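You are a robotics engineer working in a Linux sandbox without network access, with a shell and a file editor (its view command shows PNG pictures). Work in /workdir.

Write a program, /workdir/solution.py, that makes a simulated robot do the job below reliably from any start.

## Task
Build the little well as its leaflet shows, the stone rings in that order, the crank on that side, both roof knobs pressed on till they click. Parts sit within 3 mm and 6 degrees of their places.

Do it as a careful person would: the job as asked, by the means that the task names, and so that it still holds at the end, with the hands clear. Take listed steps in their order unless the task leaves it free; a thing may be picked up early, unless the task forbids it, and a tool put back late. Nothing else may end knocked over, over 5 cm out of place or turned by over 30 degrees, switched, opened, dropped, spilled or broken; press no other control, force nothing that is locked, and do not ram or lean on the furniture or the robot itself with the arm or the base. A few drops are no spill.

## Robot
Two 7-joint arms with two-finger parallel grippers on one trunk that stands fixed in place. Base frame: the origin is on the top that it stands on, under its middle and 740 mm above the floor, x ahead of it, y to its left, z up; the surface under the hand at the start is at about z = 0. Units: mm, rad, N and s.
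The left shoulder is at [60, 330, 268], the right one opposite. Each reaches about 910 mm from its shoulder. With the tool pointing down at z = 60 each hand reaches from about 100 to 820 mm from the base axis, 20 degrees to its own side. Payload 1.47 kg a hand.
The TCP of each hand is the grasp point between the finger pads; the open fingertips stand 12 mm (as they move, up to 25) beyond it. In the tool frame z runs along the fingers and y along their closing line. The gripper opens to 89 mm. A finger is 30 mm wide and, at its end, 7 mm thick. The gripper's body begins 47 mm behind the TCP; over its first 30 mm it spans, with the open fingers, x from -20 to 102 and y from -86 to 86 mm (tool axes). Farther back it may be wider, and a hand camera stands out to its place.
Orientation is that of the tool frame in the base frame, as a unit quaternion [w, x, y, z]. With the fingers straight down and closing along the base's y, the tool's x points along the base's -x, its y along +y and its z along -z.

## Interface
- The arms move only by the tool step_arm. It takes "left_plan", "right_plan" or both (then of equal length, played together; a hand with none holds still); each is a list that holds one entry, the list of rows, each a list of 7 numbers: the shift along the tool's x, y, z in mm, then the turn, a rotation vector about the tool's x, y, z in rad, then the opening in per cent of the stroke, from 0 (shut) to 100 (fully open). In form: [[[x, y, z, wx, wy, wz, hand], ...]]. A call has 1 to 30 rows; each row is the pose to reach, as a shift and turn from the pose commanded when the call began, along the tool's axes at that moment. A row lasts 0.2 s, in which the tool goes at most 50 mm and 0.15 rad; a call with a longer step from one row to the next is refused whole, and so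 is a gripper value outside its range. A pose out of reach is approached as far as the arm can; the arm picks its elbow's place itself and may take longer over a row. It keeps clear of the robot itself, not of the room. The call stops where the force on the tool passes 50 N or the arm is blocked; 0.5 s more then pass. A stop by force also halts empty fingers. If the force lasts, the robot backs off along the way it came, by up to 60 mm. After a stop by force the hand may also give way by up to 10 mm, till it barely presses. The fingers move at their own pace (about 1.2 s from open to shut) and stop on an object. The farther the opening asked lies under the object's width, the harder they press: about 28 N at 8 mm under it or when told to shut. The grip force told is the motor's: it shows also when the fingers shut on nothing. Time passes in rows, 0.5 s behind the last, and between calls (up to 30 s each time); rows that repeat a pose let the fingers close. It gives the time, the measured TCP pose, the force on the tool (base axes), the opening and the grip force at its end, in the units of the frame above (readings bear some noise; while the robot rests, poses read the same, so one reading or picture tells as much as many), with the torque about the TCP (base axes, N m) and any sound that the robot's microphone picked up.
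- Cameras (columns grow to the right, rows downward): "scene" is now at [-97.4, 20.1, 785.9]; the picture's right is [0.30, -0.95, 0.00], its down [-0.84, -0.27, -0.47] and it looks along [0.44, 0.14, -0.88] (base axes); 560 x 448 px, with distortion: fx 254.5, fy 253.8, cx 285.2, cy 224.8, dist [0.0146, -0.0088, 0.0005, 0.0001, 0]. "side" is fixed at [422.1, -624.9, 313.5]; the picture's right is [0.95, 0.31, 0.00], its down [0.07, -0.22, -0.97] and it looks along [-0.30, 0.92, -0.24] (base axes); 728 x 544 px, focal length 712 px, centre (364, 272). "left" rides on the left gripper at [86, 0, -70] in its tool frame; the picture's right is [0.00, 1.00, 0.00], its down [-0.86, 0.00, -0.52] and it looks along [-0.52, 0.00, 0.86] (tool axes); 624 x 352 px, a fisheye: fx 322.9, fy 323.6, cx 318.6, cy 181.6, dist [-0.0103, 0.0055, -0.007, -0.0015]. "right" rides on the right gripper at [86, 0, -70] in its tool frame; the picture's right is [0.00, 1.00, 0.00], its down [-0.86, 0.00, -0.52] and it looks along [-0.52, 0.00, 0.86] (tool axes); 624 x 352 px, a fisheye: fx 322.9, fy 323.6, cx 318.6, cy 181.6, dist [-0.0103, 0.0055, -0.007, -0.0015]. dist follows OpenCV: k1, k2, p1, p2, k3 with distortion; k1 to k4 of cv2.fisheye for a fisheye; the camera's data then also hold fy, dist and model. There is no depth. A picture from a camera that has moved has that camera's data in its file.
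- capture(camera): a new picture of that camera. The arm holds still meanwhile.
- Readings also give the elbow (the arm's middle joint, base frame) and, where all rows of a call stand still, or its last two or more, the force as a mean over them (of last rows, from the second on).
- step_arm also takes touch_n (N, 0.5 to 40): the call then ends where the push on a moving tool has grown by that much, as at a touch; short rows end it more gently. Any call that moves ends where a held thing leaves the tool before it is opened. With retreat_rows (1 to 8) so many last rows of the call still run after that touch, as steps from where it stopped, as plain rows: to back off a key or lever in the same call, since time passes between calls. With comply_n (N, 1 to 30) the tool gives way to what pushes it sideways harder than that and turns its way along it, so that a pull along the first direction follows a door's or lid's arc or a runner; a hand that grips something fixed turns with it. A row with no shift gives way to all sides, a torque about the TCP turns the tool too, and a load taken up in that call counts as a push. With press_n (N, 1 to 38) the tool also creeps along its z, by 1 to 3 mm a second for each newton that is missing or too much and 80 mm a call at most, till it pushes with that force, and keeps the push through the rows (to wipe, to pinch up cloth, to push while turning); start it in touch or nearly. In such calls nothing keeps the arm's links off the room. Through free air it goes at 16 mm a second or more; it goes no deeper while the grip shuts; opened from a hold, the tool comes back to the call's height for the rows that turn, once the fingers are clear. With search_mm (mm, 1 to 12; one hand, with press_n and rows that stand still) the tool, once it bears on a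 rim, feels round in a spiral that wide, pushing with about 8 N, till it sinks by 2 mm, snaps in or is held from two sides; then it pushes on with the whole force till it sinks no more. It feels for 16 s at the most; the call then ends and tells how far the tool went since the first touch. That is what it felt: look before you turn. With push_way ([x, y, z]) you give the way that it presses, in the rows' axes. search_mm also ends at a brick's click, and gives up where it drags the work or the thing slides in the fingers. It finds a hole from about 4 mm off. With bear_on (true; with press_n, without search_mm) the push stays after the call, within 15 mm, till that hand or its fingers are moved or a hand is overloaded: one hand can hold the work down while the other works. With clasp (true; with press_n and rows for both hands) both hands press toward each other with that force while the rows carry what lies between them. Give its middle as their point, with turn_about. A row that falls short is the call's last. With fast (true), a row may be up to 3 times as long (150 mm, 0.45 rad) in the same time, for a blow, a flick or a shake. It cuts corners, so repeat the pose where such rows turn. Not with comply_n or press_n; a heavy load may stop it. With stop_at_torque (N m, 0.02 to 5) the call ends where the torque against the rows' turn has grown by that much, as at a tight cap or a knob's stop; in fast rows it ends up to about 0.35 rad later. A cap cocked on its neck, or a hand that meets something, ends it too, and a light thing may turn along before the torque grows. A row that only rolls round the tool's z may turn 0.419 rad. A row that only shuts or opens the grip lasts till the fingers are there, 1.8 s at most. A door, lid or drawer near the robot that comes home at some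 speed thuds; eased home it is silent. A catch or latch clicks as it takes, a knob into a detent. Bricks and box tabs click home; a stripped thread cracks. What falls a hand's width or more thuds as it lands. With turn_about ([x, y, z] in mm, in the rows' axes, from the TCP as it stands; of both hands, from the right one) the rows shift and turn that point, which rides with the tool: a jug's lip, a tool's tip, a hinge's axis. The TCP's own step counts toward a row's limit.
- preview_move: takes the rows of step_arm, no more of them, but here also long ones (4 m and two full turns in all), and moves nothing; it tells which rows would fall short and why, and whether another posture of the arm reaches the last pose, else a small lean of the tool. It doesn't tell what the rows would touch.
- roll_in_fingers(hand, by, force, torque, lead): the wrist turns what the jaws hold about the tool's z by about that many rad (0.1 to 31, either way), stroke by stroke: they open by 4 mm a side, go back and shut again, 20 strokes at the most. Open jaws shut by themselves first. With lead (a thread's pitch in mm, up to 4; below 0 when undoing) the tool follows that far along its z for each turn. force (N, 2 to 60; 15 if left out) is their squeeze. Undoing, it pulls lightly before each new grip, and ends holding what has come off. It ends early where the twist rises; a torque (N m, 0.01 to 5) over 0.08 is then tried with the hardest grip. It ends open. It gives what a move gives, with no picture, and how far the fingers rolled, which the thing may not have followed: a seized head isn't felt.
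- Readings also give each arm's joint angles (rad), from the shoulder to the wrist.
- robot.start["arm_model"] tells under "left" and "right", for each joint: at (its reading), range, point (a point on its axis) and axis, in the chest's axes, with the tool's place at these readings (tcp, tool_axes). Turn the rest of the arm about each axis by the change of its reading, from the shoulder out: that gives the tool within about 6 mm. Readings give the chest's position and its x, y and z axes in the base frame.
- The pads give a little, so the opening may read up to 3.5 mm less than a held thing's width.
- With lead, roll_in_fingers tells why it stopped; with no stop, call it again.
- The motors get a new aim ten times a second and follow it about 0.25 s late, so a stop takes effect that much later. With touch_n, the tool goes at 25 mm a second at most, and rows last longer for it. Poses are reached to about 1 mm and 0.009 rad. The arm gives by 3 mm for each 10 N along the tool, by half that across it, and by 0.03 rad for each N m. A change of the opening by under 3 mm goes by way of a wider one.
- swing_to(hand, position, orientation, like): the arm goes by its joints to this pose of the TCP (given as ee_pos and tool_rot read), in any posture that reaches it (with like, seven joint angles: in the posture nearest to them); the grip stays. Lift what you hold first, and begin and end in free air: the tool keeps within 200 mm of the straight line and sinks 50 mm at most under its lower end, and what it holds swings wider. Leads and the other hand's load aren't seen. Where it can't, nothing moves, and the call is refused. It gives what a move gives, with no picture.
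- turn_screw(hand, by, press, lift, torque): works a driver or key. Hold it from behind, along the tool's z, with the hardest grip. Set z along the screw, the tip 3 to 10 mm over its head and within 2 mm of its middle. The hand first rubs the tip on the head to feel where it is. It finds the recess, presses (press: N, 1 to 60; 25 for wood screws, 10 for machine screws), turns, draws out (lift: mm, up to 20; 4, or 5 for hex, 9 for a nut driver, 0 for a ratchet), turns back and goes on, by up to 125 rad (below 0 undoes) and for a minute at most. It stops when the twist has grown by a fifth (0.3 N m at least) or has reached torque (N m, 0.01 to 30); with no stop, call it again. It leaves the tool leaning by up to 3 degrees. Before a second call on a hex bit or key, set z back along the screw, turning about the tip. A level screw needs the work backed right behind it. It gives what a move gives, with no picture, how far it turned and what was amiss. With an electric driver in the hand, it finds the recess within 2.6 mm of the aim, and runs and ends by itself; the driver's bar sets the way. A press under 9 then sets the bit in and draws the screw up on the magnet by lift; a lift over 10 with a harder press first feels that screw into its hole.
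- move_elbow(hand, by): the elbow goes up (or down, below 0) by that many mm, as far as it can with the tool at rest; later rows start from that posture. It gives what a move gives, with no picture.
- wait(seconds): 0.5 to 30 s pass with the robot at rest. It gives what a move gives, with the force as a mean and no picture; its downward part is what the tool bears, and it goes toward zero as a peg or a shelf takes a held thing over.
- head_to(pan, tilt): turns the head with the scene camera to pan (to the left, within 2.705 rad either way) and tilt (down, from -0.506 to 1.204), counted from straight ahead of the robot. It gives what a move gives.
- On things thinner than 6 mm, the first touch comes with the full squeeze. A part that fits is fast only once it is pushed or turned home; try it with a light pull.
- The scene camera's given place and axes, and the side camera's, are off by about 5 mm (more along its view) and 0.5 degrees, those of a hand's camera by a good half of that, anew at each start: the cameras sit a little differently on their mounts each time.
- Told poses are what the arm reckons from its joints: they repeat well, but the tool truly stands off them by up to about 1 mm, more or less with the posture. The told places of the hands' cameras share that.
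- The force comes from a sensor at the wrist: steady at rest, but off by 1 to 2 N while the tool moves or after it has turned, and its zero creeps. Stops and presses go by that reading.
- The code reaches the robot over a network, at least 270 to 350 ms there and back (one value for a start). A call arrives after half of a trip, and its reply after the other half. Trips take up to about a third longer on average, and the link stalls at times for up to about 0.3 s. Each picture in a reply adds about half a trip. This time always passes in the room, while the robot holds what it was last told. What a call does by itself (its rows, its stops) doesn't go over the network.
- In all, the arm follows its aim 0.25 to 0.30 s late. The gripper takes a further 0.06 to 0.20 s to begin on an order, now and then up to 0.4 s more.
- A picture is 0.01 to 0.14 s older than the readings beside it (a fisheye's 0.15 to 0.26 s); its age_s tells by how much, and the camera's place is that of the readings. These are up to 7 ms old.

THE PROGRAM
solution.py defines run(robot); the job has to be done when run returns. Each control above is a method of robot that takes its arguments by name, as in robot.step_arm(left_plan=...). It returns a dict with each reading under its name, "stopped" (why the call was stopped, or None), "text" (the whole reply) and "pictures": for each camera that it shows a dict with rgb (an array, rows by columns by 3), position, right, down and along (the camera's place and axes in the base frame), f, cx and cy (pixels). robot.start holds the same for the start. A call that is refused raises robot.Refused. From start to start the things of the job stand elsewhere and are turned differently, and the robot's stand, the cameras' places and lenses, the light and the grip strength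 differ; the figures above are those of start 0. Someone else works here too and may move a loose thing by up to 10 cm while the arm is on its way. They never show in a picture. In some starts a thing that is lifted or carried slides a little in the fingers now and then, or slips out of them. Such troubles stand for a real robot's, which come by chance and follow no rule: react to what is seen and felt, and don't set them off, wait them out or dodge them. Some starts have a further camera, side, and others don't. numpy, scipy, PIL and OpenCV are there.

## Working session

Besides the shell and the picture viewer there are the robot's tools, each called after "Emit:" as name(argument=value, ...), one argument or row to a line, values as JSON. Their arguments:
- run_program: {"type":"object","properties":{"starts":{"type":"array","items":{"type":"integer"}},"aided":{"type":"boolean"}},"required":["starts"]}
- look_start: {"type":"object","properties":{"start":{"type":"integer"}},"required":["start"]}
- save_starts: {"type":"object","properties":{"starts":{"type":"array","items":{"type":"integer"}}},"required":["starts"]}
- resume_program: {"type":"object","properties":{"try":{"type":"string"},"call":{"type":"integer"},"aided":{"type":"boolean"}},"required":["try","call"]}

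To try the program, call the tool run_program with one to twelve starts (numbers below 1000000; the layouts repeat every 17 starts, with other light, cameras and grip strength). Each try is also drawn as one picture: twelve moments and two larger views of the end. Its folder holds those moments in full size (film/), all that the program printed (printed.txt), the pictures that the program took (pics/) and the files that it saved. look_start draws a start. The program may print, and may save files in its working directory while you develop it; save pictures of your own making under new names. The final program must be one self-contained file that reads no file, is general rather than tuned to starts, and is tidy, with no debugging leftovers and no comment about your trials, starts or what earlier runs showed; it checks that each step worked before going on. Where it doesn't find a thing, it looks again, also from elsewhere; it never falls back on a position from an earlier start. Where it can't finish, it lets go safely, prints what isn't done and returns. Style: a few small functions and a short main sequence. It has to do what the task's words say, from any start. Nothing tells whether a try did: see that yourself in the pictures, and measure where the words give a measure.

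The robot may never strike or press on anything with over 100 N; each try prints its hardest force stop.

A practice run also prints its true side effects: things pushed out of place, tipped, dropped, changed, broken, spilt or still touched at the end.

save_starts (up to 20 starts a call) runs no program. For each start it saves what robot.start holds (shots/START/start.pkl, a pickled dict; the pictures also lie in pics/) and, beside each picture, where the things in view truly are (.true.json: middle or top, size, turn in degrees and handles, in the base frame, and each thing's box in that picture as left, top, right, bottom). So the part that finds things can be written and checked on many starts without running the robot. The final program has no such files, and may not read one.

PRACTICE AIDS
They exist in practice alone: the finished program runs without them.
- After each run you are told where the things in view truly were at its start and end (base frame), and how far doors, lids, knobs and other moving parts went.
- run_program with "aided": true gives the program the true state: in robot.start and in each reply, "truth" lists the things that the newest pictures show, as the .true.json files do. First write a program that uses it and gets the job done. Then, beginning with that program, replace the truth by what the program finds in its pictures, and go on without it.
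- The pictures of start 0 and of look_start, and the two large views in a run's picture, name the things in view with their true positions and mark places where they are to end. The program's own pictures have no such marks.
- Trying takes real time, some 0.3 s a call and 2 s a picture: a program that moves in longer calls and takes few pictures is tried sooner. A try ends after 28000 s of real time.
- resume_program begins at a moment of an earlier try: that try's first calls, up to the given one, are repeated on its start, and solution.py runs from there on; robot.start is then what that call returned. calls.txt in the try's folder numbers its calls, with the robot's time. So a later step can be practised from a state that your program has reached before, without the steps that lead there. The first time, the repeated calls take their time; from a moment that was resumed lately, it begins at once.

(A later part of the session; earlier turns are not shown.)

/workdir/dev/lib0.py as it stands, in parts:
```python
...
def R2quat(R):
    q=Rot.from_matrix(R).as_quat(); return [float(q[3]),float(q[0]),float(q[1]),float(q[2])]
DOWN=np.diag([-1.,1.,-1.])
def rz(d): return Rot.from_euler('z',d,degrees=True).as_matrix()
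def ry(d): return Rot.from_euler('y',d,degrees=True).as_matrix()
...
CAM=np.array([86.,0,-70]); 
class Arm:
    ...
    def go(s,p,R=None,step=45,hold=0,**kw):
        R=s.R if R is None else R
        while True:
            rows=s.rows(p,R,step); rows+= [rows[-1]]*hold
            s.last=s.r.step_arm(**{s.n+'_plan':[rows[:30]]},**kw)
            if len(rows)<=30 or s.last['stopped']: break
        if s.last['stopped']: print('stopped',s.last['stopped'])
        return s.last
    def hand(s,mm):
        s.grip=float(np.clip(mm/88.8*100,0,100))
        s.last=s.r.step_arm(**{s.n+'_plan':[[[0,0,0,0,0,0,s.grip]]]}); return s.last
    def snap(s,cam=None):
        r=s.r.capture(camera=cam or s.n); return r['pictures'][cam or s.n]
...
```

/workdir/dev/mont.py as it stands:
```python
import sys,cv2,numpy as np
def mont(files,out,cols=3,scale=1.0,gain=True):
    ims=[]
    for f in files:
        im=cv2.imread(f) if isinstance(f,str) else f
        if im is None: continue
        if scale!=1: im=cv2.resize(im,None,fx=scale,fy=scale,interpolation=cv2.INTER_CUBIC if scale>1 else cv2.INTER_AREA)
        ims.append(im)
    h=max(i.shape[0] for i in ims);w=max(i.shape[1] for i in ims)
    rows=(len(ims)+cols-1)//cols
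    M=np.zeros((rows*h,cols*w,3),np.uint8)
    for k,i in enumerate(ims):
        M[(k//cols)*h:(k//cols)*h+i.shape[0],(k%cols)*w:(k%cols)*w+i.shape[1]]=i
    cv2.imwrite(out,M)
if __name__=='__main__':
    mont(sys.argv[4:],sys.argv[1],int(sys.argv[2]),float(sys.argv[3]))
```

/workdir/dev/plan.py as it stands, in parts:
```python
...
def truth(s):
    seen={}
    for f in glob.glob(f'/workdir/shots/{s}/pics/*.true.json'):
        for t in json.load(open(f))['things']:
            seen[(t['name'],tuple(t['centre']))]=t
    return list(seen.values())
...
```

View /workdir/dev/m.png

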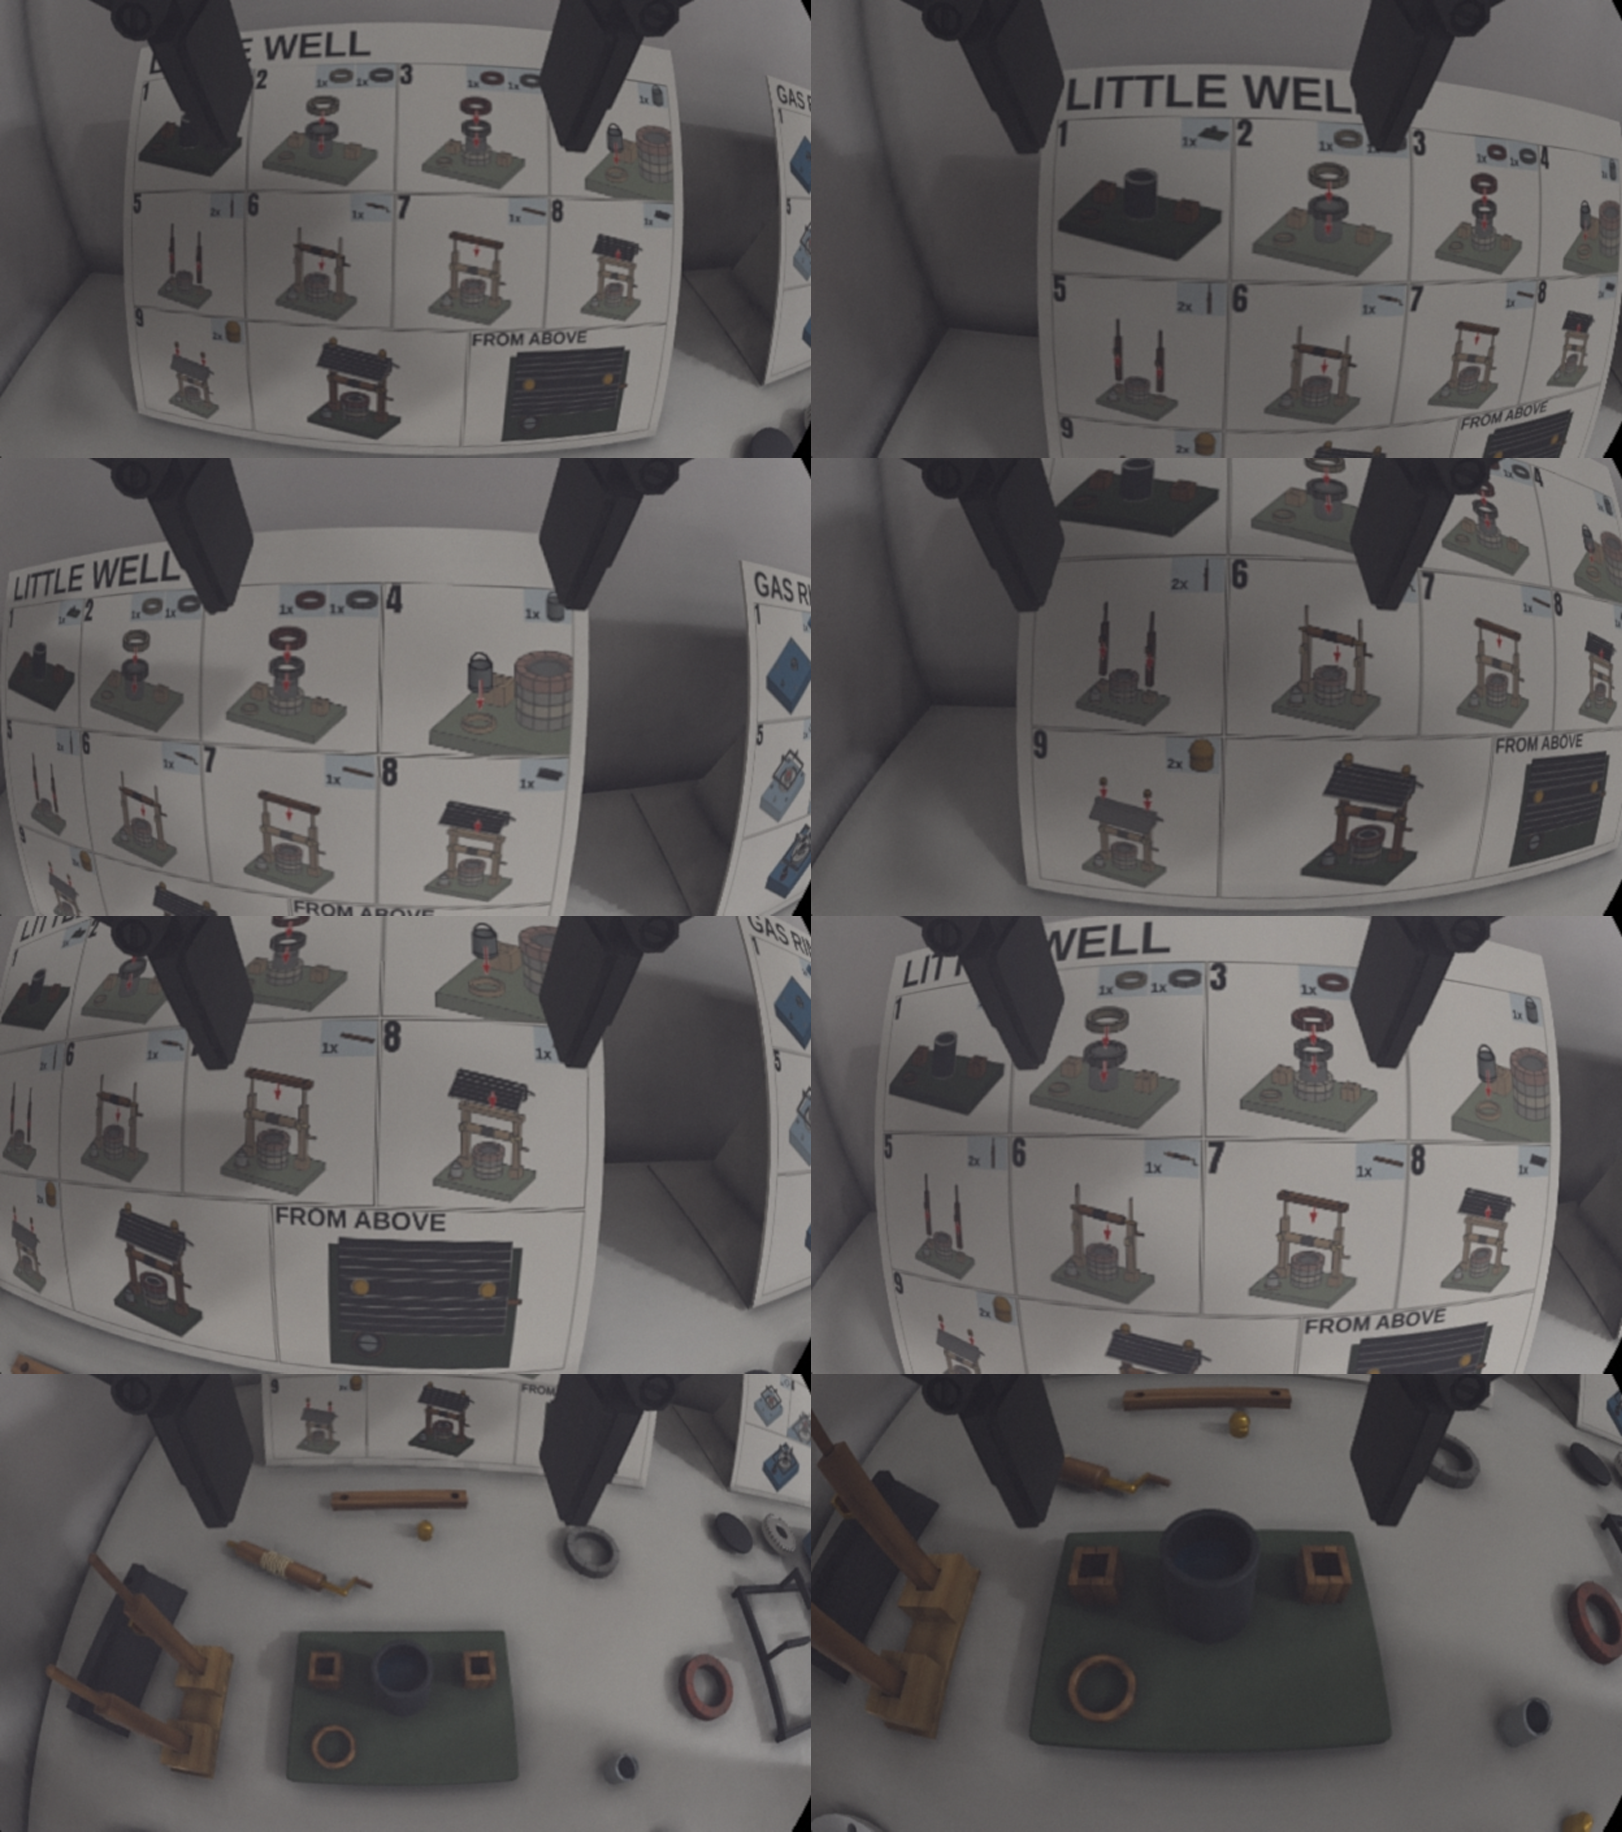

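View /workdir/runs/002_start0/film.png

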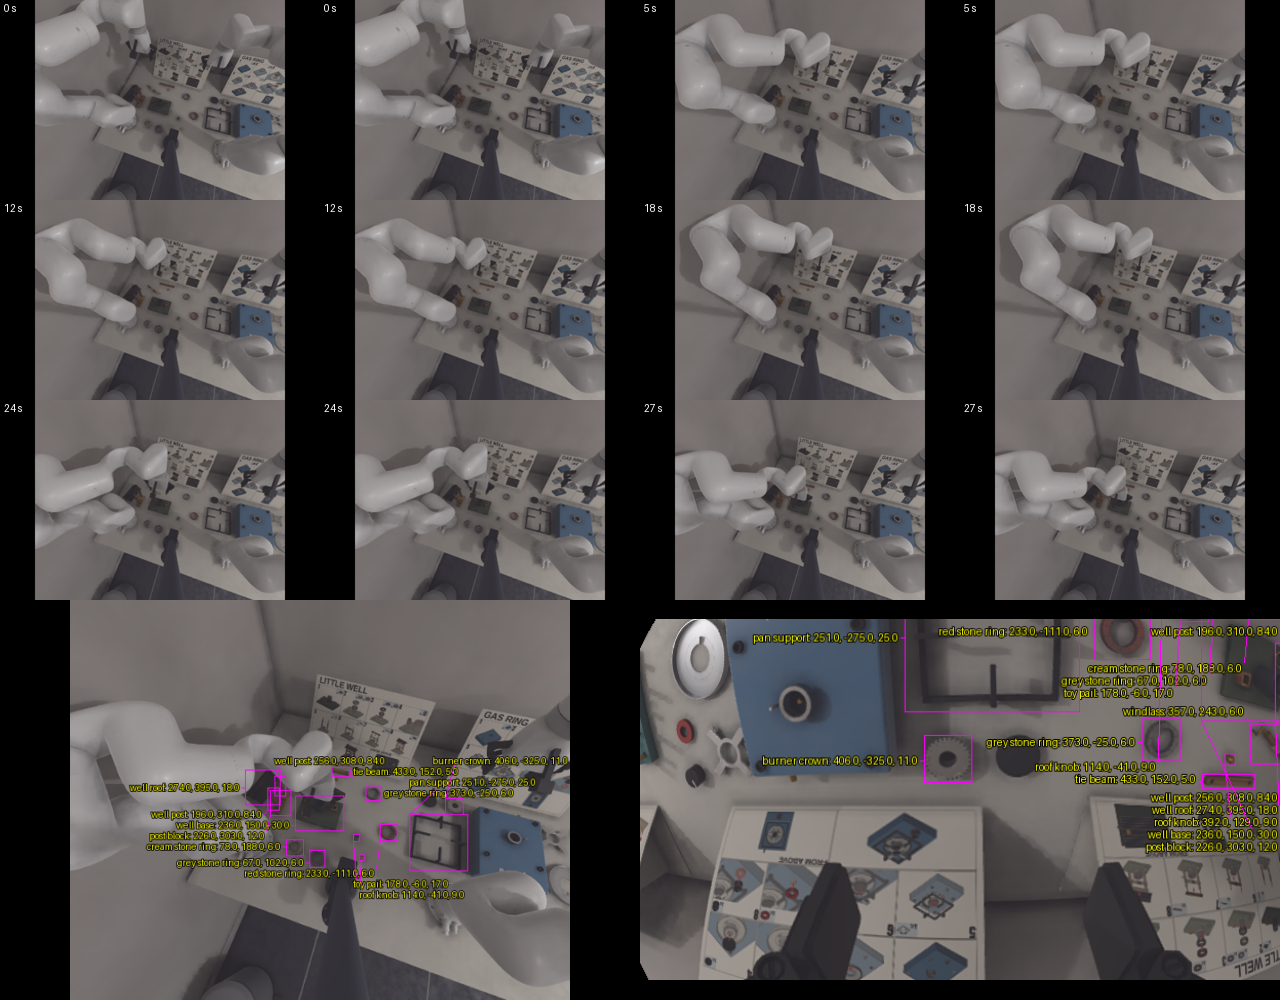

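```bash
cd /workdir; cat >> dev/lib0.py <<'E'
ALONG=np.array([-0.517,0,0.856])
def view(A,T,d,yaw,pitch=0,tag=''):
    R=rz(yaw)@ry(pitch)@DOWN
    c=np.array(T,float)-d*(R@ALONG)
    p=c-R@CAM
    r=A.go(p,R)
    pic=A.snap(); print(tag,'tcp',p.round(),'got',A.p.round(),A.last[A.n+'_joint angles'])
    return pic
E
cat dev/lib0.py > solution.py; cat >> solution.py <<'E'
def run(robot):
    L=Arm(robot,'left'); Rr=Arm(robot,'right')
    Rr.go([300,-330,330],DOWN)
    L.go([400,200,300],DOWN)
    view(L,[286,200,25],170,0,0,'base')
    view(L,[306,200,25],170,0,31,'base top')
    view(L,[286,200,25],170,-90,0,'base side')
    L.go([400,200,200],rz(-90)@DOWN)
    view(L,[453,248,6],130,0,15,'windlass')
    view(L,[453,200,6],110,0,15,'crank')
    view(L,[453,200,6],130,-80,0,'crank side')
    view(L,[392,185,6],130,0,15,'beam')
    view(L,[299,16,15],125,-30,0,'pail')
    view(L,[299,16,15],125,-110,0,'pail')
    view(L,[351,72,9],115,-60,0,'knob')
    L.go([400,200,330],DOWN)
    L.go([330,450,330],DOWN)
    view(L,[274,450,20],170,0,15,'roof')
    L.go([330,480,300],DOWN)
    view(L,[360,345,130],150,-90,0,'post')
    view(L,[360,345,90],170,-90,-20,'post')
    L.go([330,480,350],DOWN)
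    L.go([300,550,350],DOWN)
    Rr.go([350,0,300],rz(90)@DOWN)
    view(Rr,[360,345,120],170,90,-30,'post')
    view(Rr,[360,345,50],200,90,-20,'post')
    view(Rr,[330,345,110],170,40,-25,'post')
    Rr.go([350,0,300],rz(90)@DOWN)
E
```

```text
(no output)
```

Emit:
run_program(
  starts=[8],
)

```text
start 8: the program ran to its end; ended at 71 s after 42 calls; force stops 1, the hardest at 68 N; side effects: none; picture: runs/003_start8/film.png
truly, at the start (base frame, mm): grey stone ring middle [406.0, 0.0, 6.0], turned 177.0 degrees; cream stone ring middle [209.0, 71.0, 6.0], turned -123.0 degrees; grey stone ring middle [437.0, -87.0, 6.0], turned -94.0 degrees; red stone ring middle [128.0, 48.0, 6.0], turned -176.0 degrees; well post middle [330.0, 346.0, 84.0], turned 178.0 degrees; well post middle [390.0, 344.0, 84.0], turned 178.0 degrees; windlass middle [453.0, 248.0, 6.0], turned -97.0 degrees; tie beam middle [392.0, 185.0, 5.0], turned 93.0 degrees; well roof middle [274.0, 450.0, 18.0], turned -9.0 degrees; toy pail middle [299.0, 16.0, 17.0], turned -119.0 degrees; roof knob middle [380.0, -70.0, 9.0], turned -13.0 degrees; roof knob middle [352.0, 71.0, 9.0], turned -70.0 degrees; post block middle [360.0, 339.0, 12.0], turned 88.0 degrees; well leaflet middle [625.0, 155.0, 133.0], turned -91.0 degrees; burner cap middle [456.0, -185.0, 7.0], turned 90.0 degrees; well base middle [286.0, 200.0, 30.0], turned -90.0 degrees
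truly, at the end (base frame, mm): grey stone ring middle [406.0, 0.0, 6.0], turned 177.0 degrees; cream stone ring middle [209.0, 71.0, 6.0], turned -123.0 degrees; grey stone ring middle [437.0, -87.0, 6.0], turned -94.0 degrees; red stone ring middle [128.0, 48.0, 6.0], turned -176.0 degrees; well post middle [330.0, 346.0, 84.0], turned 178.0 degrees; well post middle [390.0, 344.0, 84.0], turned 178.0 degrees; windlass middle [453.0, 248.0, 6.0], turned -97.0 degrees; tie beam middle [392.0, 185.0, 5.0], turned 93.0 degrees; well roof middle [274.0, 450.0, 18.0], turned -9.0 degrees; toy pail middle [331.0, 30.0, 17.0], turned -93.0 degrees; roof knob middle [380.0, -70.0, 9.0], turned -13.0 degrees; roof knob middle [352.0, 71.0, 9.0], turned -70.0 degrees; well base middle [286.0, 200.0, 30.0], turned -90.0 degrees; burner cap middle [456.0, -185.0, 7.0], turned 90.0 degrees; post block middle [360.0, 339.0, 12.0], turned 88.0 degrees; pan support middle [301.0, -225.0, 25.0], turned 92.0 degrees
base tcp [284. 200. 101.] got [284. 200. 100.] [-0.506, -1.065, 1.119, 2.854, 1.0, 1.206, 2.915]
base top tcp [343. 200.  91.] got [344. 199.  92.] [-1.473, -0.689, 1.693, 2.274, 0.696, 1.497, 2.869]
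base side tcp [286. 202. 101.] got [285. 203. 100.] [-0.293, -0.789, 0.909, 2.89, 0.761, 0.96, 1.522]
windlass tcp [482. 248.  41.] got [481. 248.  40.] [-1.953, -0.714, 2.039, 2.093, 0.738, 1.131, 2.787]
crank tcp [487. 200.  22.] got [487. 200.  22.] [-1.946, -0.764, 2.117, 2.026, 0.782, 1.127, 2.866]
crank side tcp [456. 181.  47.] got [456. 181.  47.] [-1.761, -0.337, 2.15, 2.4, 0.501, 0.609, 1.731]
beam tcp [421. 185.  41.] got [421. 186.  41.] [-1.662, -0.6, 1.963, 2.267, 0.744, 1.058, 2.927]
pail tcp [318.   5.  52.] got [318.   6.  52.] [-0.913, -0.59, 1.829, 2.388, 0.859, 0.792, 2.904]
pail tcp [292.  -4.  52.] got [292.  -4.  52.] [-0.984, -0.326, 1.984, 2.452, 0.527, 0.623, 1.798]
knob tcp [364.  49.  37.] got [365.  48.  37.] [-1.185, -0.515, 1.97, 2.396, 0.787, 0.695, 2.278]
roof tcp [292. 450.  93.] got [291. 452.  94.] [-1.124, -0.387, 0.744, 2.733, 0.176, 0.949, 2.574]
post tcp [360. 337. 188.] got [367. 353. 204.] [-0.548, -0.623, 0.438, 2.623, 0.271, 1.084, 1.271]
post tcp [360. 373. 160.] got [360. 373. 161.] [-0.553, -0.398, 0.182, 2.63, 0.452, 1.089, 0.934]
stopped stopped in row 2 (left hand): the force on the tool passed its limit at 68 N (the readings are from after the stop); the commanded pose is now the measured one
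post tcp [360. 306. 184.] got [357. 208. 221.] [3.06, -1.068, -1.553, 1.737, -1.105, 1.145, -3.058]
post tcp [360. 294. 139.] got [358. 208. 218.] [3.058, -1.072, -1.557, 1.742, -1.108, 1.138, -3.056]
post tcp [304. 323. 178.] got [356. 210. 218.] [3.063, -1.007, -1.606, 1.749, -1.049, 1.08, -3.06]
```

```bash
cd /workdir; cat > dev/sheet.py <<'E'
import cv2,glob,sys,numpy as np
sys.path.insert(0,'/workdir/dev')
from mont import mont
def bright(im):
    f=im.astype(np.float32); g=235/np.percentile(f,99); return np.clip(255*(f*g/255)**0.8,0,255).astype(np.uint8)
if __name__=='__main__':
    run=glob.glob('/workdir/runs/%s*'%sys.argv[1])[0]
    fs=[f for f in sorted(glob.glob(run+'/pics/*.png')) if '/000_' not in f]
    idx=eval(sys.argv[2]); sc=float(sys.argv[3]) if len(sys.argv)>3 else 1; cols=int(sys.argv[4]) if len(sys.argv)>4 else 2
    ims=[]
    for i in idx:
        im=bright(cv2.imread(fs[i]))
        if 'left' in fs[i] or 'right' in fs[i]: im=im[::-1,::-1].copy()
        cv2.putText(im,str(i)+' '+fs[i].split('/')[-1],(3,im.shape[0]-5),0,0.4,(0,255,255))
        ims.append(im)
    mont(ims,'/workdir/dev/m.png',cols,sc)
E
python3 dev/sheet.py 003 "range(0,8)" 1.3
```

```text
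(no output)
```

View /workdir/dev/m.png

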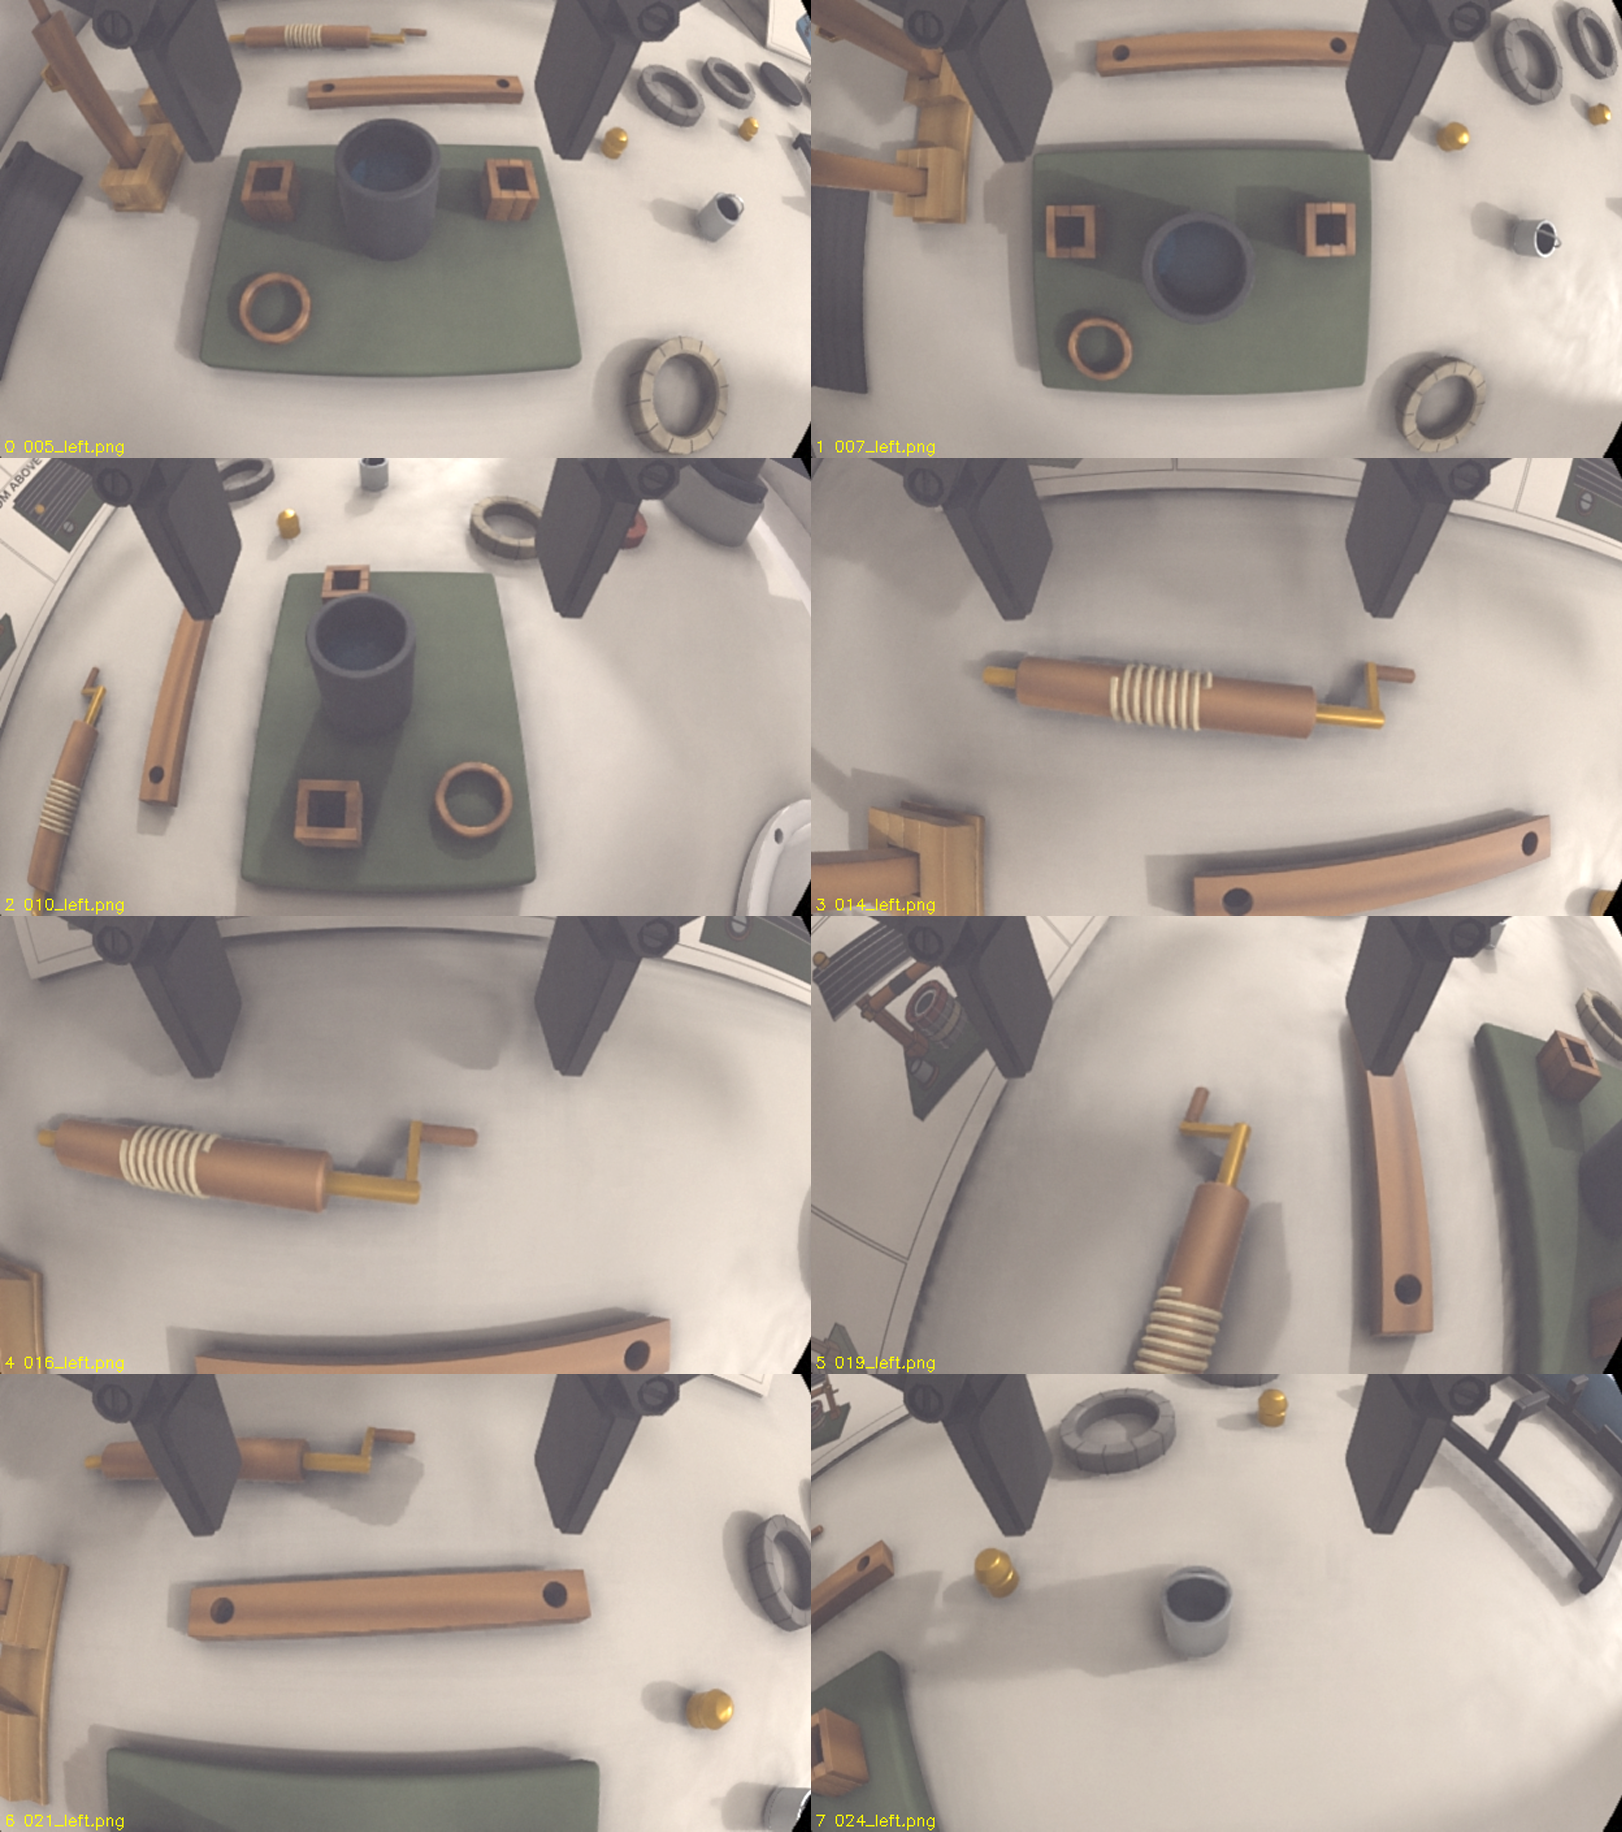

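```bash
cd /workdir; python3 dev/sheet.py 003 "range(8,16)" 1.3; grep -n "" runs/003_start8/calls.txt | tail -15
```

```text
28:28 48.7 s step_arm
29:29 52.0 s step_arm
30:30 52.4 s capture
31:31 54.0 s step_arm
32:32 54.4 s capture
33:33 57.9 s step_arm
34:34 59.1 s step_arm
35:35 62.6 s step_arm
36:36 64.9 s step_arm
37:37 65.3 s capture
38:38 66.5 s step_arm
39:39 66.9 s capture
40:40 68.2 s step_arm
41:41 68.6 s capture
42:42 70.8 s step_arm
```

View /workdir/dev/m.png

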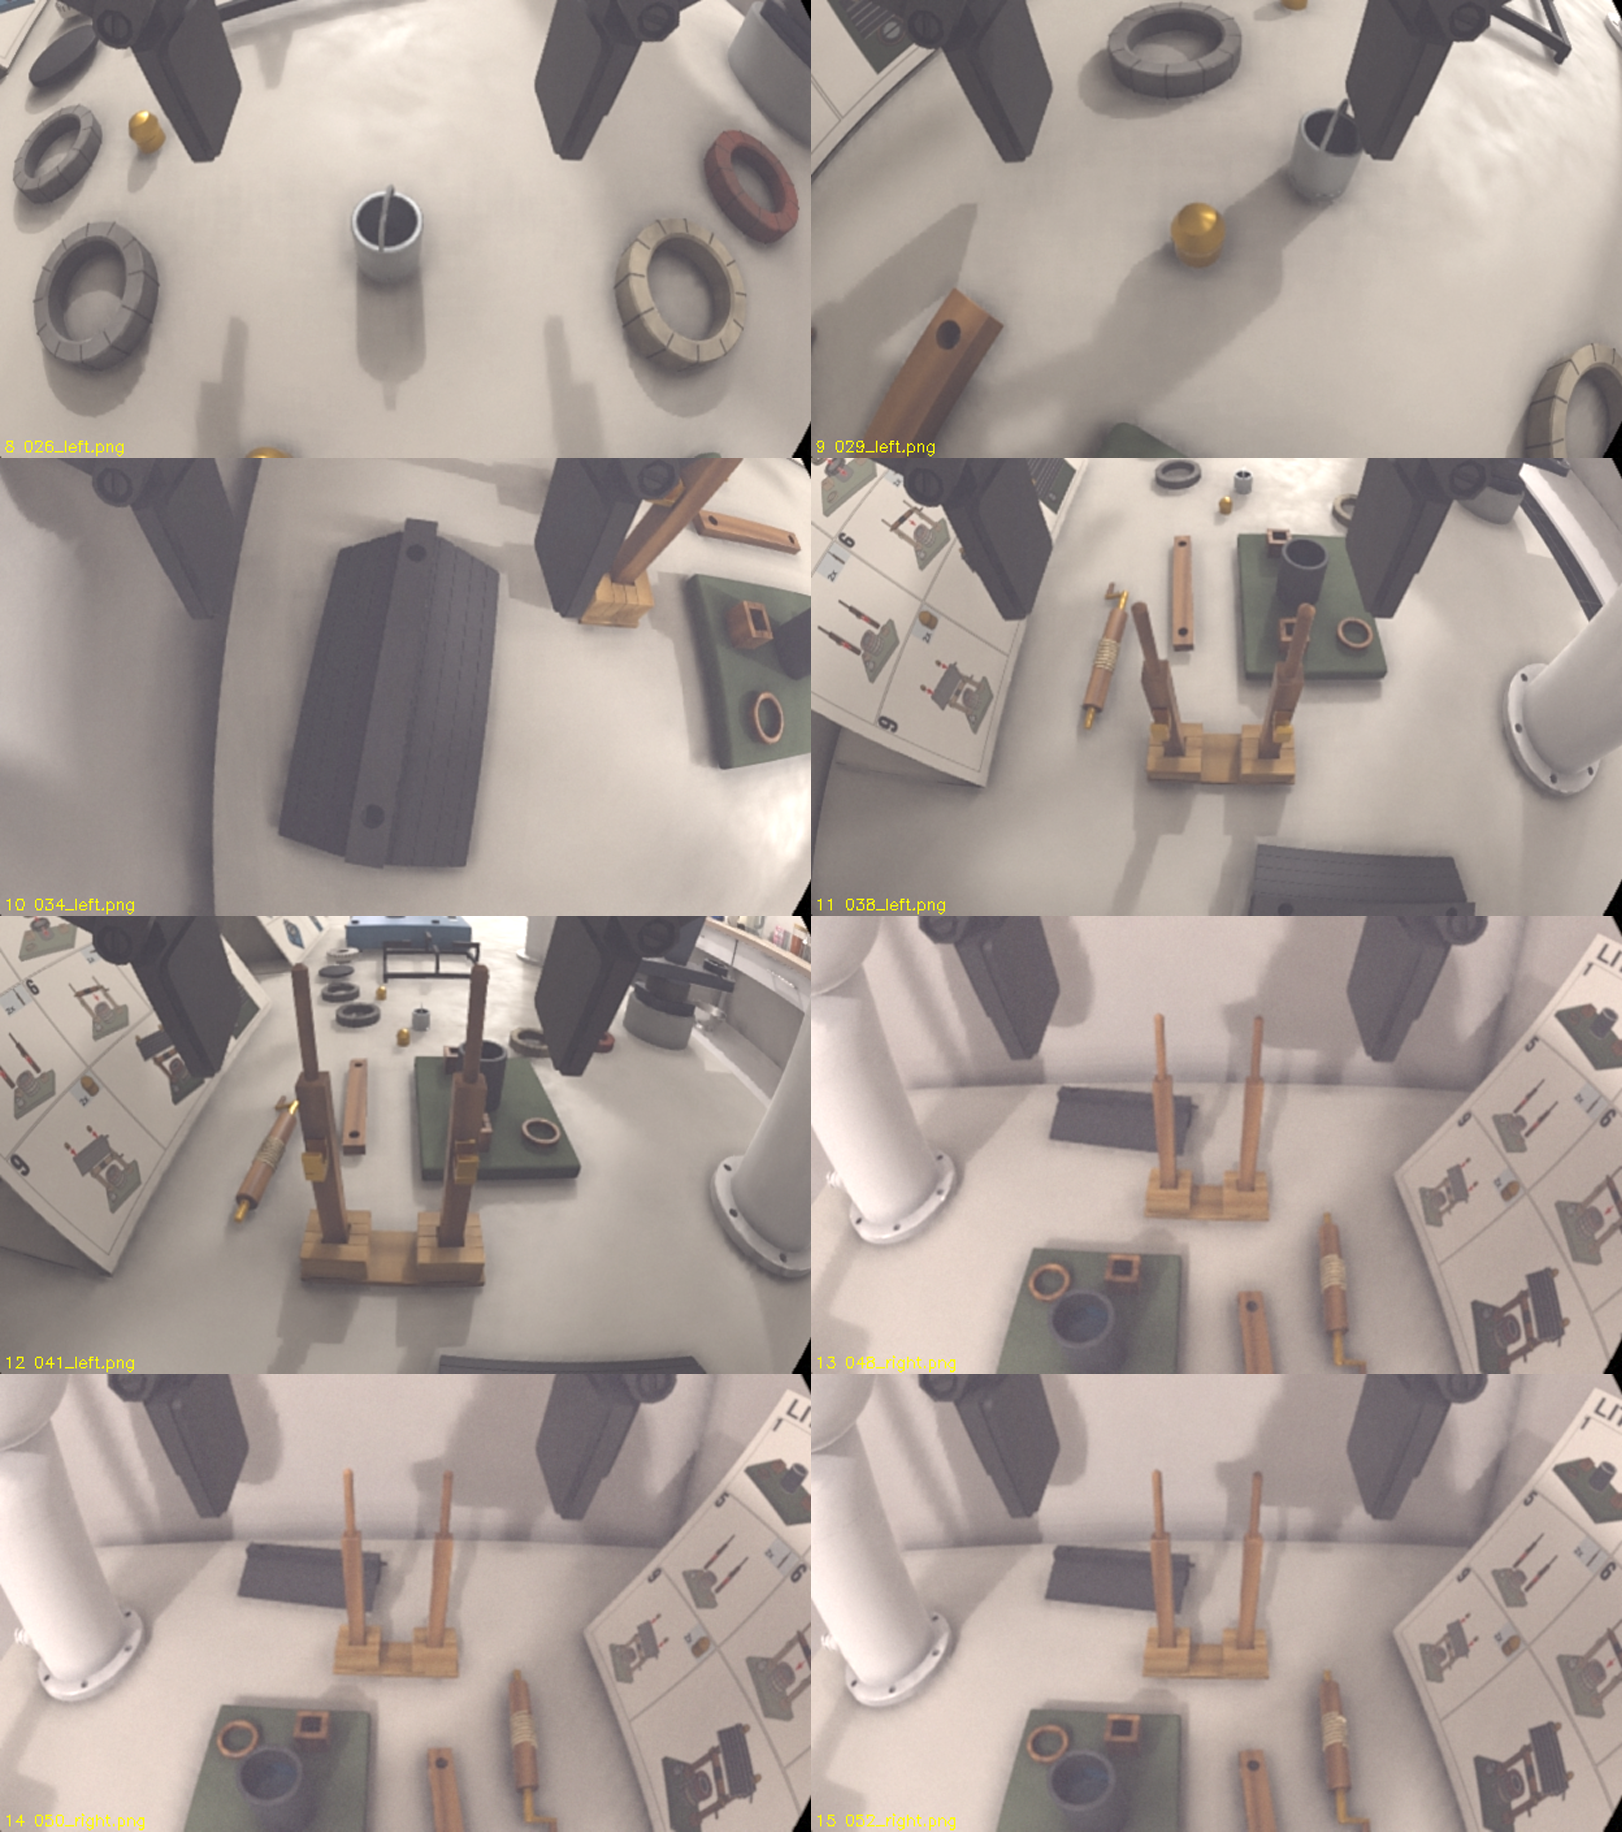

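```bash
cd /workdir
cat > dev/kin.py <<'E'
import numpy as np,pickle
from scipy.spatial.transform import Rotation as Rot
def rot(v):
    import cv2
    return cv2.Rodrigues(np.asarray(v,float))[0]
class Kin:
    def __init__(s,start,name):
        m=start['arm_model'][name]; c=np.array(start['chest position']); A=np.array(start['chest axes']).T
        s.at=np.array(m['at']); s.rng=np.array(m['range']); s.pt=np.array(m['point'])@A.T+c; s.ax=np.array(m['axis'])@A.T
        s.ax/=np.linalg.norm(s.ax,axis=1)[:,None]
        s.tcp=A@np.array(m['tcp'])+c; s.R=A@np.array(m['tool_axes']).T
    def fk(s,q):
        R=np.eye(3);t=np.zeros(3);P=[];A=[]
        for p,a,d in zip(s.pt,s.ax,q-s.at):
            P.append(R@p+t);A.append(R@a)
            r=rot(a*d); t=t+R@(p-r@p); R=R@r
        return R@s.tcp+t,R@s.R,np.array(P),np.array(A)
    def ik(s,p,R,q0,pref=None,it=80):
        import cv2
        q=np.array(q0,float); pref=q.copy() if pref is None else pref
        for k in range(it):
            t,Q,P,A=s.fk(q)
            e=np.r_[(p-t)/300,cv2.Rodrigues(R@Q.T)[0].ravel()]
            J=np.r_[np.cross(A,t-P).T/300,A.T]
            Ji=J.T@np.linalg.inv(J@J.T+1e-4*np.eye(6))
            dq=Ji@e+(0.3*(np.eye(7)-Ji@J)@(pref-q) if k<it-15 else 0)
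            dq*=min(1,0.4/max(1e-9,abs(dq).max()))
            q=np.clip(q+dq,s.rng[:,0]+.03,s.rng[:,1]-.03)
        return q,np.linalg.norm(e)
if __name__=='__main__':
    d=pickle.load(open('/workdir/shots/0/start.pkl','rb'))
    np.set_printoptions(precision=2,suppress=True)
    for n in('left','right'):
        K=Kin(d,n); print(K.fk(np.zeros(7)))
    K=Kin(d,'left')
    for q in ([-0.506, -1.065, 1.119, 2.854, 1.0, 1.206, 2.915],[-1.953, -0.714, 2.039, 2.093, 0.738, 1.131, 2.787]): print(K.fk(np.array(q))[0],K.fk(np.array(q))[2][3])
E
python3 dev/kin.py; grep -n -i -A3 "blocked" runs/002_start0/printed.txt | cut -c1-200 | head
```

```text
(array([ -41.  ,  329.98, 1150.29]), array([[-1.,  0.,  0.],
       [-0., -1.,  0.],
       [ 0.,  0.,  1.]]), array([[  59.8 ,  330.  ,  268.  ],
       [  59.8 ,  330.  ,  268.  ],
       [  59.8 ,  330.03,  561.03],
       [ 112.3 ,  330.01,  561.02],
       [  34.85,  330.06,  903.57],
       [  34.85,  330.06,  903.57],
       [ -41.08,  330.02, 1000.49]]), array([[ 0.,  0., -1.],
       [-0.,  1.,  0.],
       [-0., -0., -1.],
       [-0.,  1., -0.],
       [-0., -0., -1.],
       [-0.,  1., -0.],
       [-0., -0., -1.]]))
(array([ -41.26, -330.05, 1150.16]), array([[-1., -0., -0.],
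       [ 0., -1., -0.],
       [-0., -0.,  1.]]), array([[  59.8 , -330.  ,  268.  ],
       [  59.8 , -330.  ,  268.  ],
       [  59.82, -329.99,  561.04],
       [ 112.33, -330.02,  561.01],
       [  34.81, -329.99,  903.44],
       [  34.81, -329.99,  903.44],
       [ -41.25, -330.03, 1000.36]]), array([[ 0.,  0.,  1.],
       [ 0.,  1.,  0.],
       [-0., -0.,  1.],
       [ 0.,  1.,  0.],
       [-0., -0.,  1.],
       [ 0.,  1.,  0.],
       [-0., -0.,  1.]]))
[283.26 200.05 100.29] [-131.81  169.83  430.01]
[480.79 247.67  39.63] [181.5  152.8  473.93]
102:stopped stopped in row 4 (left hand): the arm was blocked; the commanded pose is now the measured one
```

```bash
cd /workdir; (cat dev/lib0.py; sed -n '/^def rot/,/^if __name__/p' dev/kin.py | head -n -1) > dev/lib1.py; cat dev/lib1.py > solution.py; cat >> solution.py <<'E'
def run(robot):
    np.set_printoptions(precision=2,suppress=True,linewidth=200)
    L=Arm(robot,'left'); Rr=Arm(robot,'right'); K=Kin(robot.start,'left'); KR=Kin(robot.start,'right')
    def swing(A,K,p,R,seed):
        q,e=K.ik(np.array(p,float),R,np.array(seed,float))
        t=time.time()
        try:
            A.last=robot.swing_to(hand=A.n,position=list(map(float,p)),orientation=R2quat(R),like=list(map(float,q)))
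            print('swing',q,e,A.last[A.n+'_joint angles'],A.p,A.last['clock'],A.last['stopped'],time.time()-t); print(A.last['text'].split('head pan')[0][-200:])
        except robot.Refused as x: print('refused',x,q,e)
    swing(L,K,[380,200,250],rz(90)@DOWN,[0.4,-0.4,0,2.3,0,1.2,1.5])
    swing(L,K,[380,200,250],rz(-90)@DOWN,[0.4,-0.4,0,2.3,0,1.2,-1.5])
    swing(L,K,[380,200,250],rz(180)@DOWN,[0.4,-0.4,0,2.3,0,1.2,0])
    def prev(p,R):
        d=L.R.T@(np.array(p,float)-L.p); w=Rot.from_matrix(L.R.T@R).as_rotvec()
        return robot.preview_move(left_plan=[[[*map(float,d),*map(float,w),100.]]])['text']
    for r in (104,130,160,200):
      for yaw in (180,90,0):
        for tilt in (0,15,30):
            R=ry(tilt)@rz(yaw)@DOWN
            print(r,yaw,tilt,prev([60+r,330,25],R)[:260])
    for p in ([38,95,25],[66,-102,25],[67,102,25],[114,-41,25],[128,48,25],[78,188,25]):
      for yaw in (180,90,0,-90):
            print(p,yaw,prev(p,rz(yaw)@DOWN)[:260])
    # gripper pictures
    for w in (88,70,50,30,12,0):
        L.hand(w); print(L.w); L.snap()
    L.hand(30)
    swing(Rr,KR,[380,60,245],rz(90)@ry(-59)@DOWN,[0.8,0,0,2.0,1,0.5,1])
    Rr.snap()
    L.go([380,200,250],rz(90)@DOWN); Rr.snap()
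    L.hand(88); Rr.snap()
    L.hand(0); Rr.snap()
    L.go([380,200,250],rz(180)@DOWN); Rr.snap()
    L.hand(88); Rr.snap()
E
```

```text
(no output)
```

Emit:
run_program(
  starts=[16],
)

```text
start 16: the program ran to its end; ended at 62 s after 88 calls; force stops 0; side effects: none; picture: runs/004_start16/film.png
truly, at the start (base frame, mm): grey stone ring middle [115.0, -79.0, 6.0], turned 16.0 degrees; cream stone ring middle [223.0, -10.0, 6.0], turned 158.0 degrees; grey stone ring middle [434.0, -11.0, 6.0], turned 148.0 degrees; red stone ring middle [115.0, 154.0, 6.0], turned 77.0 degrees; well post middle [245.0, 320.0, 84.0], turned 148.0 degrees; well post middle [295.0, 288.0, 84.0], turned 148.0 degrees; windlass middle [372.0, 189.0, 6.0], turned -86.0 degrees; tie beam middle [453.0, 159.0, 5.0], turned 88.0 degrees; well roof middle [396.0, 353.0, 18.0], turned -87.0 degrees; toy pail middle [482.0, -118.0, 17.0], turned 69.0 degrees; roof knob middle [319.0, -13.0, 9.0], turned -67.0 degrees; roof knob middle [323.0, 178.0, 9.0], turned 128.0 degrees; well leaflet middle [586.0, 155.0, 133.0], turned -91.0 degrees; post block middle [267.0, 298.0, 12.0], turned 58.0 degrees; burner cap middle [406.0, -235.0, 7.0], turned 90.0 degrees; well base middle [236.0, 150.0, 30.0], turned -90.0 degrees
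truly, at the end (base frame, mm): grey stone ring middle [115.0, -79.0, 6.0], turned 16.0 degrees; cream stone ring middle [223.0, -10.0, 6.0], turned 158.0 degrees; grey stone ring middle [434.0, -11.0, 6.0], turned 148.0 degrees; red stone ring middle [115.0, 154.0, 6.0], turned 77.0 degrees; well post middle [245.0, 320.0, 84.0], turned 148.0 degrees; well post middle [295.0, 288.0, 84.0], turned 148.0 degrees; windlass middle [372.0, 189.0, 6.0], turned -86.0 degrees; tie beam middle [453.0, 159.0, 5.0], turned 88.0 degrees; well roof middle [396.0, 353.0, 18.0], turned -87.0 degrees; toy pail middle [482.0, -118.0, 17.0], turned 69.0 degrees; roof knob middle [319.0, -13.0, 9.0], turned -67.0 degrees; roof knob middle [323.0, 178.0, 9.0], turned 128.0 degrees; well leaflet middle [586.0, 155.0, 133.0], turned -91.0 degrees; well base middle [236.0, 150.0, 30.0], turned -90.0 degrees; post block middle [267.0, 298.0, 12.0], turned 58.0 degrees; burner cap middle [406.0, -235.0, 7.0], turned 90.0 degrees
 0.017 rad; no clear posture reaches the last pose from here; it does with the tool turned by [-0.262, 0.0, 0.0] rad about the base axes)
[38, 95, 25] 0 left hand would fall short: row 1 (row 1: the arm would meet the robot's body; short by 7.0 mm and 0.052 rad; no clear posture reaches the last pose from here)
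[38, 95, 25] -90 every row is in reach
[66, -102, 25] 180 every row is in reach
[66, -102, 25] 90 every row is in reach
[66, -102, 25] 0 every row is in reach
[66, -102, 25] -90 every row is in reach
[67, 102, 25] 180 every row is in reach
[67, 102, 25] 90 every row is in reach
[67, 102, 25] 0 every row is in reach
[67, 102, 25] -90 every row is in reach
[114, -41, 25] 180 every row is in reach
[114, -41, 25] 90 every row is in reach
[114, -41, 25] 0 every row is in reach
[114, -41, 25] -90 every row is in reach
[128, 48, 25] 180 every row is in reach
[128, 48, 25] 90 every row is in reach
[128, 48, 25] 0 every row is in reach
[128, 48, 25] -90 every row is in reach
[78, 188, 25] 180 left hand would fall short: row 1 (row 1: joint 2, 4 at its end (1 is at the shoulder); short by 71.0 mm and 0.0 rad; no clear posture reaches the last pose from here; it does with the tool turned by [0.262, 0.0, 0.0] rad about the base axes)
[78, 188, 25] 90 left hand would fall short: row 1 (row 1: joint 2, 4 at its end (1 is at the shoulder); short by 70.0 mm and 0.279 rad; another posture of the arm reaches the last pose)
[78, 188, 25] 0 left hand would fall short: row 1 (row 1: joint 2, 4 at its end (1 is at the shoulder); short by 71.0 mm and 0.593 rad; no clear posture reaches the last pose from here; it does with the tool turned by [0.192, 0.192, 0.0] rad about the base axes)
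[78, 188, 25] -90 left hand would fall short: row 1 (row 1: joint 4, 7 at its end (1 is at the shoulder); short by 81.0 mm and 0.332 rad; no clear posture reaches the last pose from here; it does with the tool turned by [0.367, 0.367, 0.0] rad about the base axes)
88.8
70.0
50.0
30.0
12.0
0.0
swing [ 0.77 -0.15 -0.1   2.42  1.49  0.73  1.09] 9.521154823839964e-16 [0.698, -0.147, -0.035, 2.423, 1.492, 0.738, 1.094] [380.1  60.2 244.9] 44.6 None 3.695544958114624
oint angles: [0.698, -0.147, -0.035, 2.423, 1.492, 0.738, 1.094]
right_elbow: [68.0, -325.1, 566.0]
chest position: [-0.1, -0.2, 268.2]
chest axes: [[1.0, 0.0, 0.0], [0.0, 1.0, 0.0], [0.0, 0.0, 1.0]]

stopped stopped in row 12 (left hand): the arm was blocked (forearm on something outside); the commanded pose is now the measured one
```

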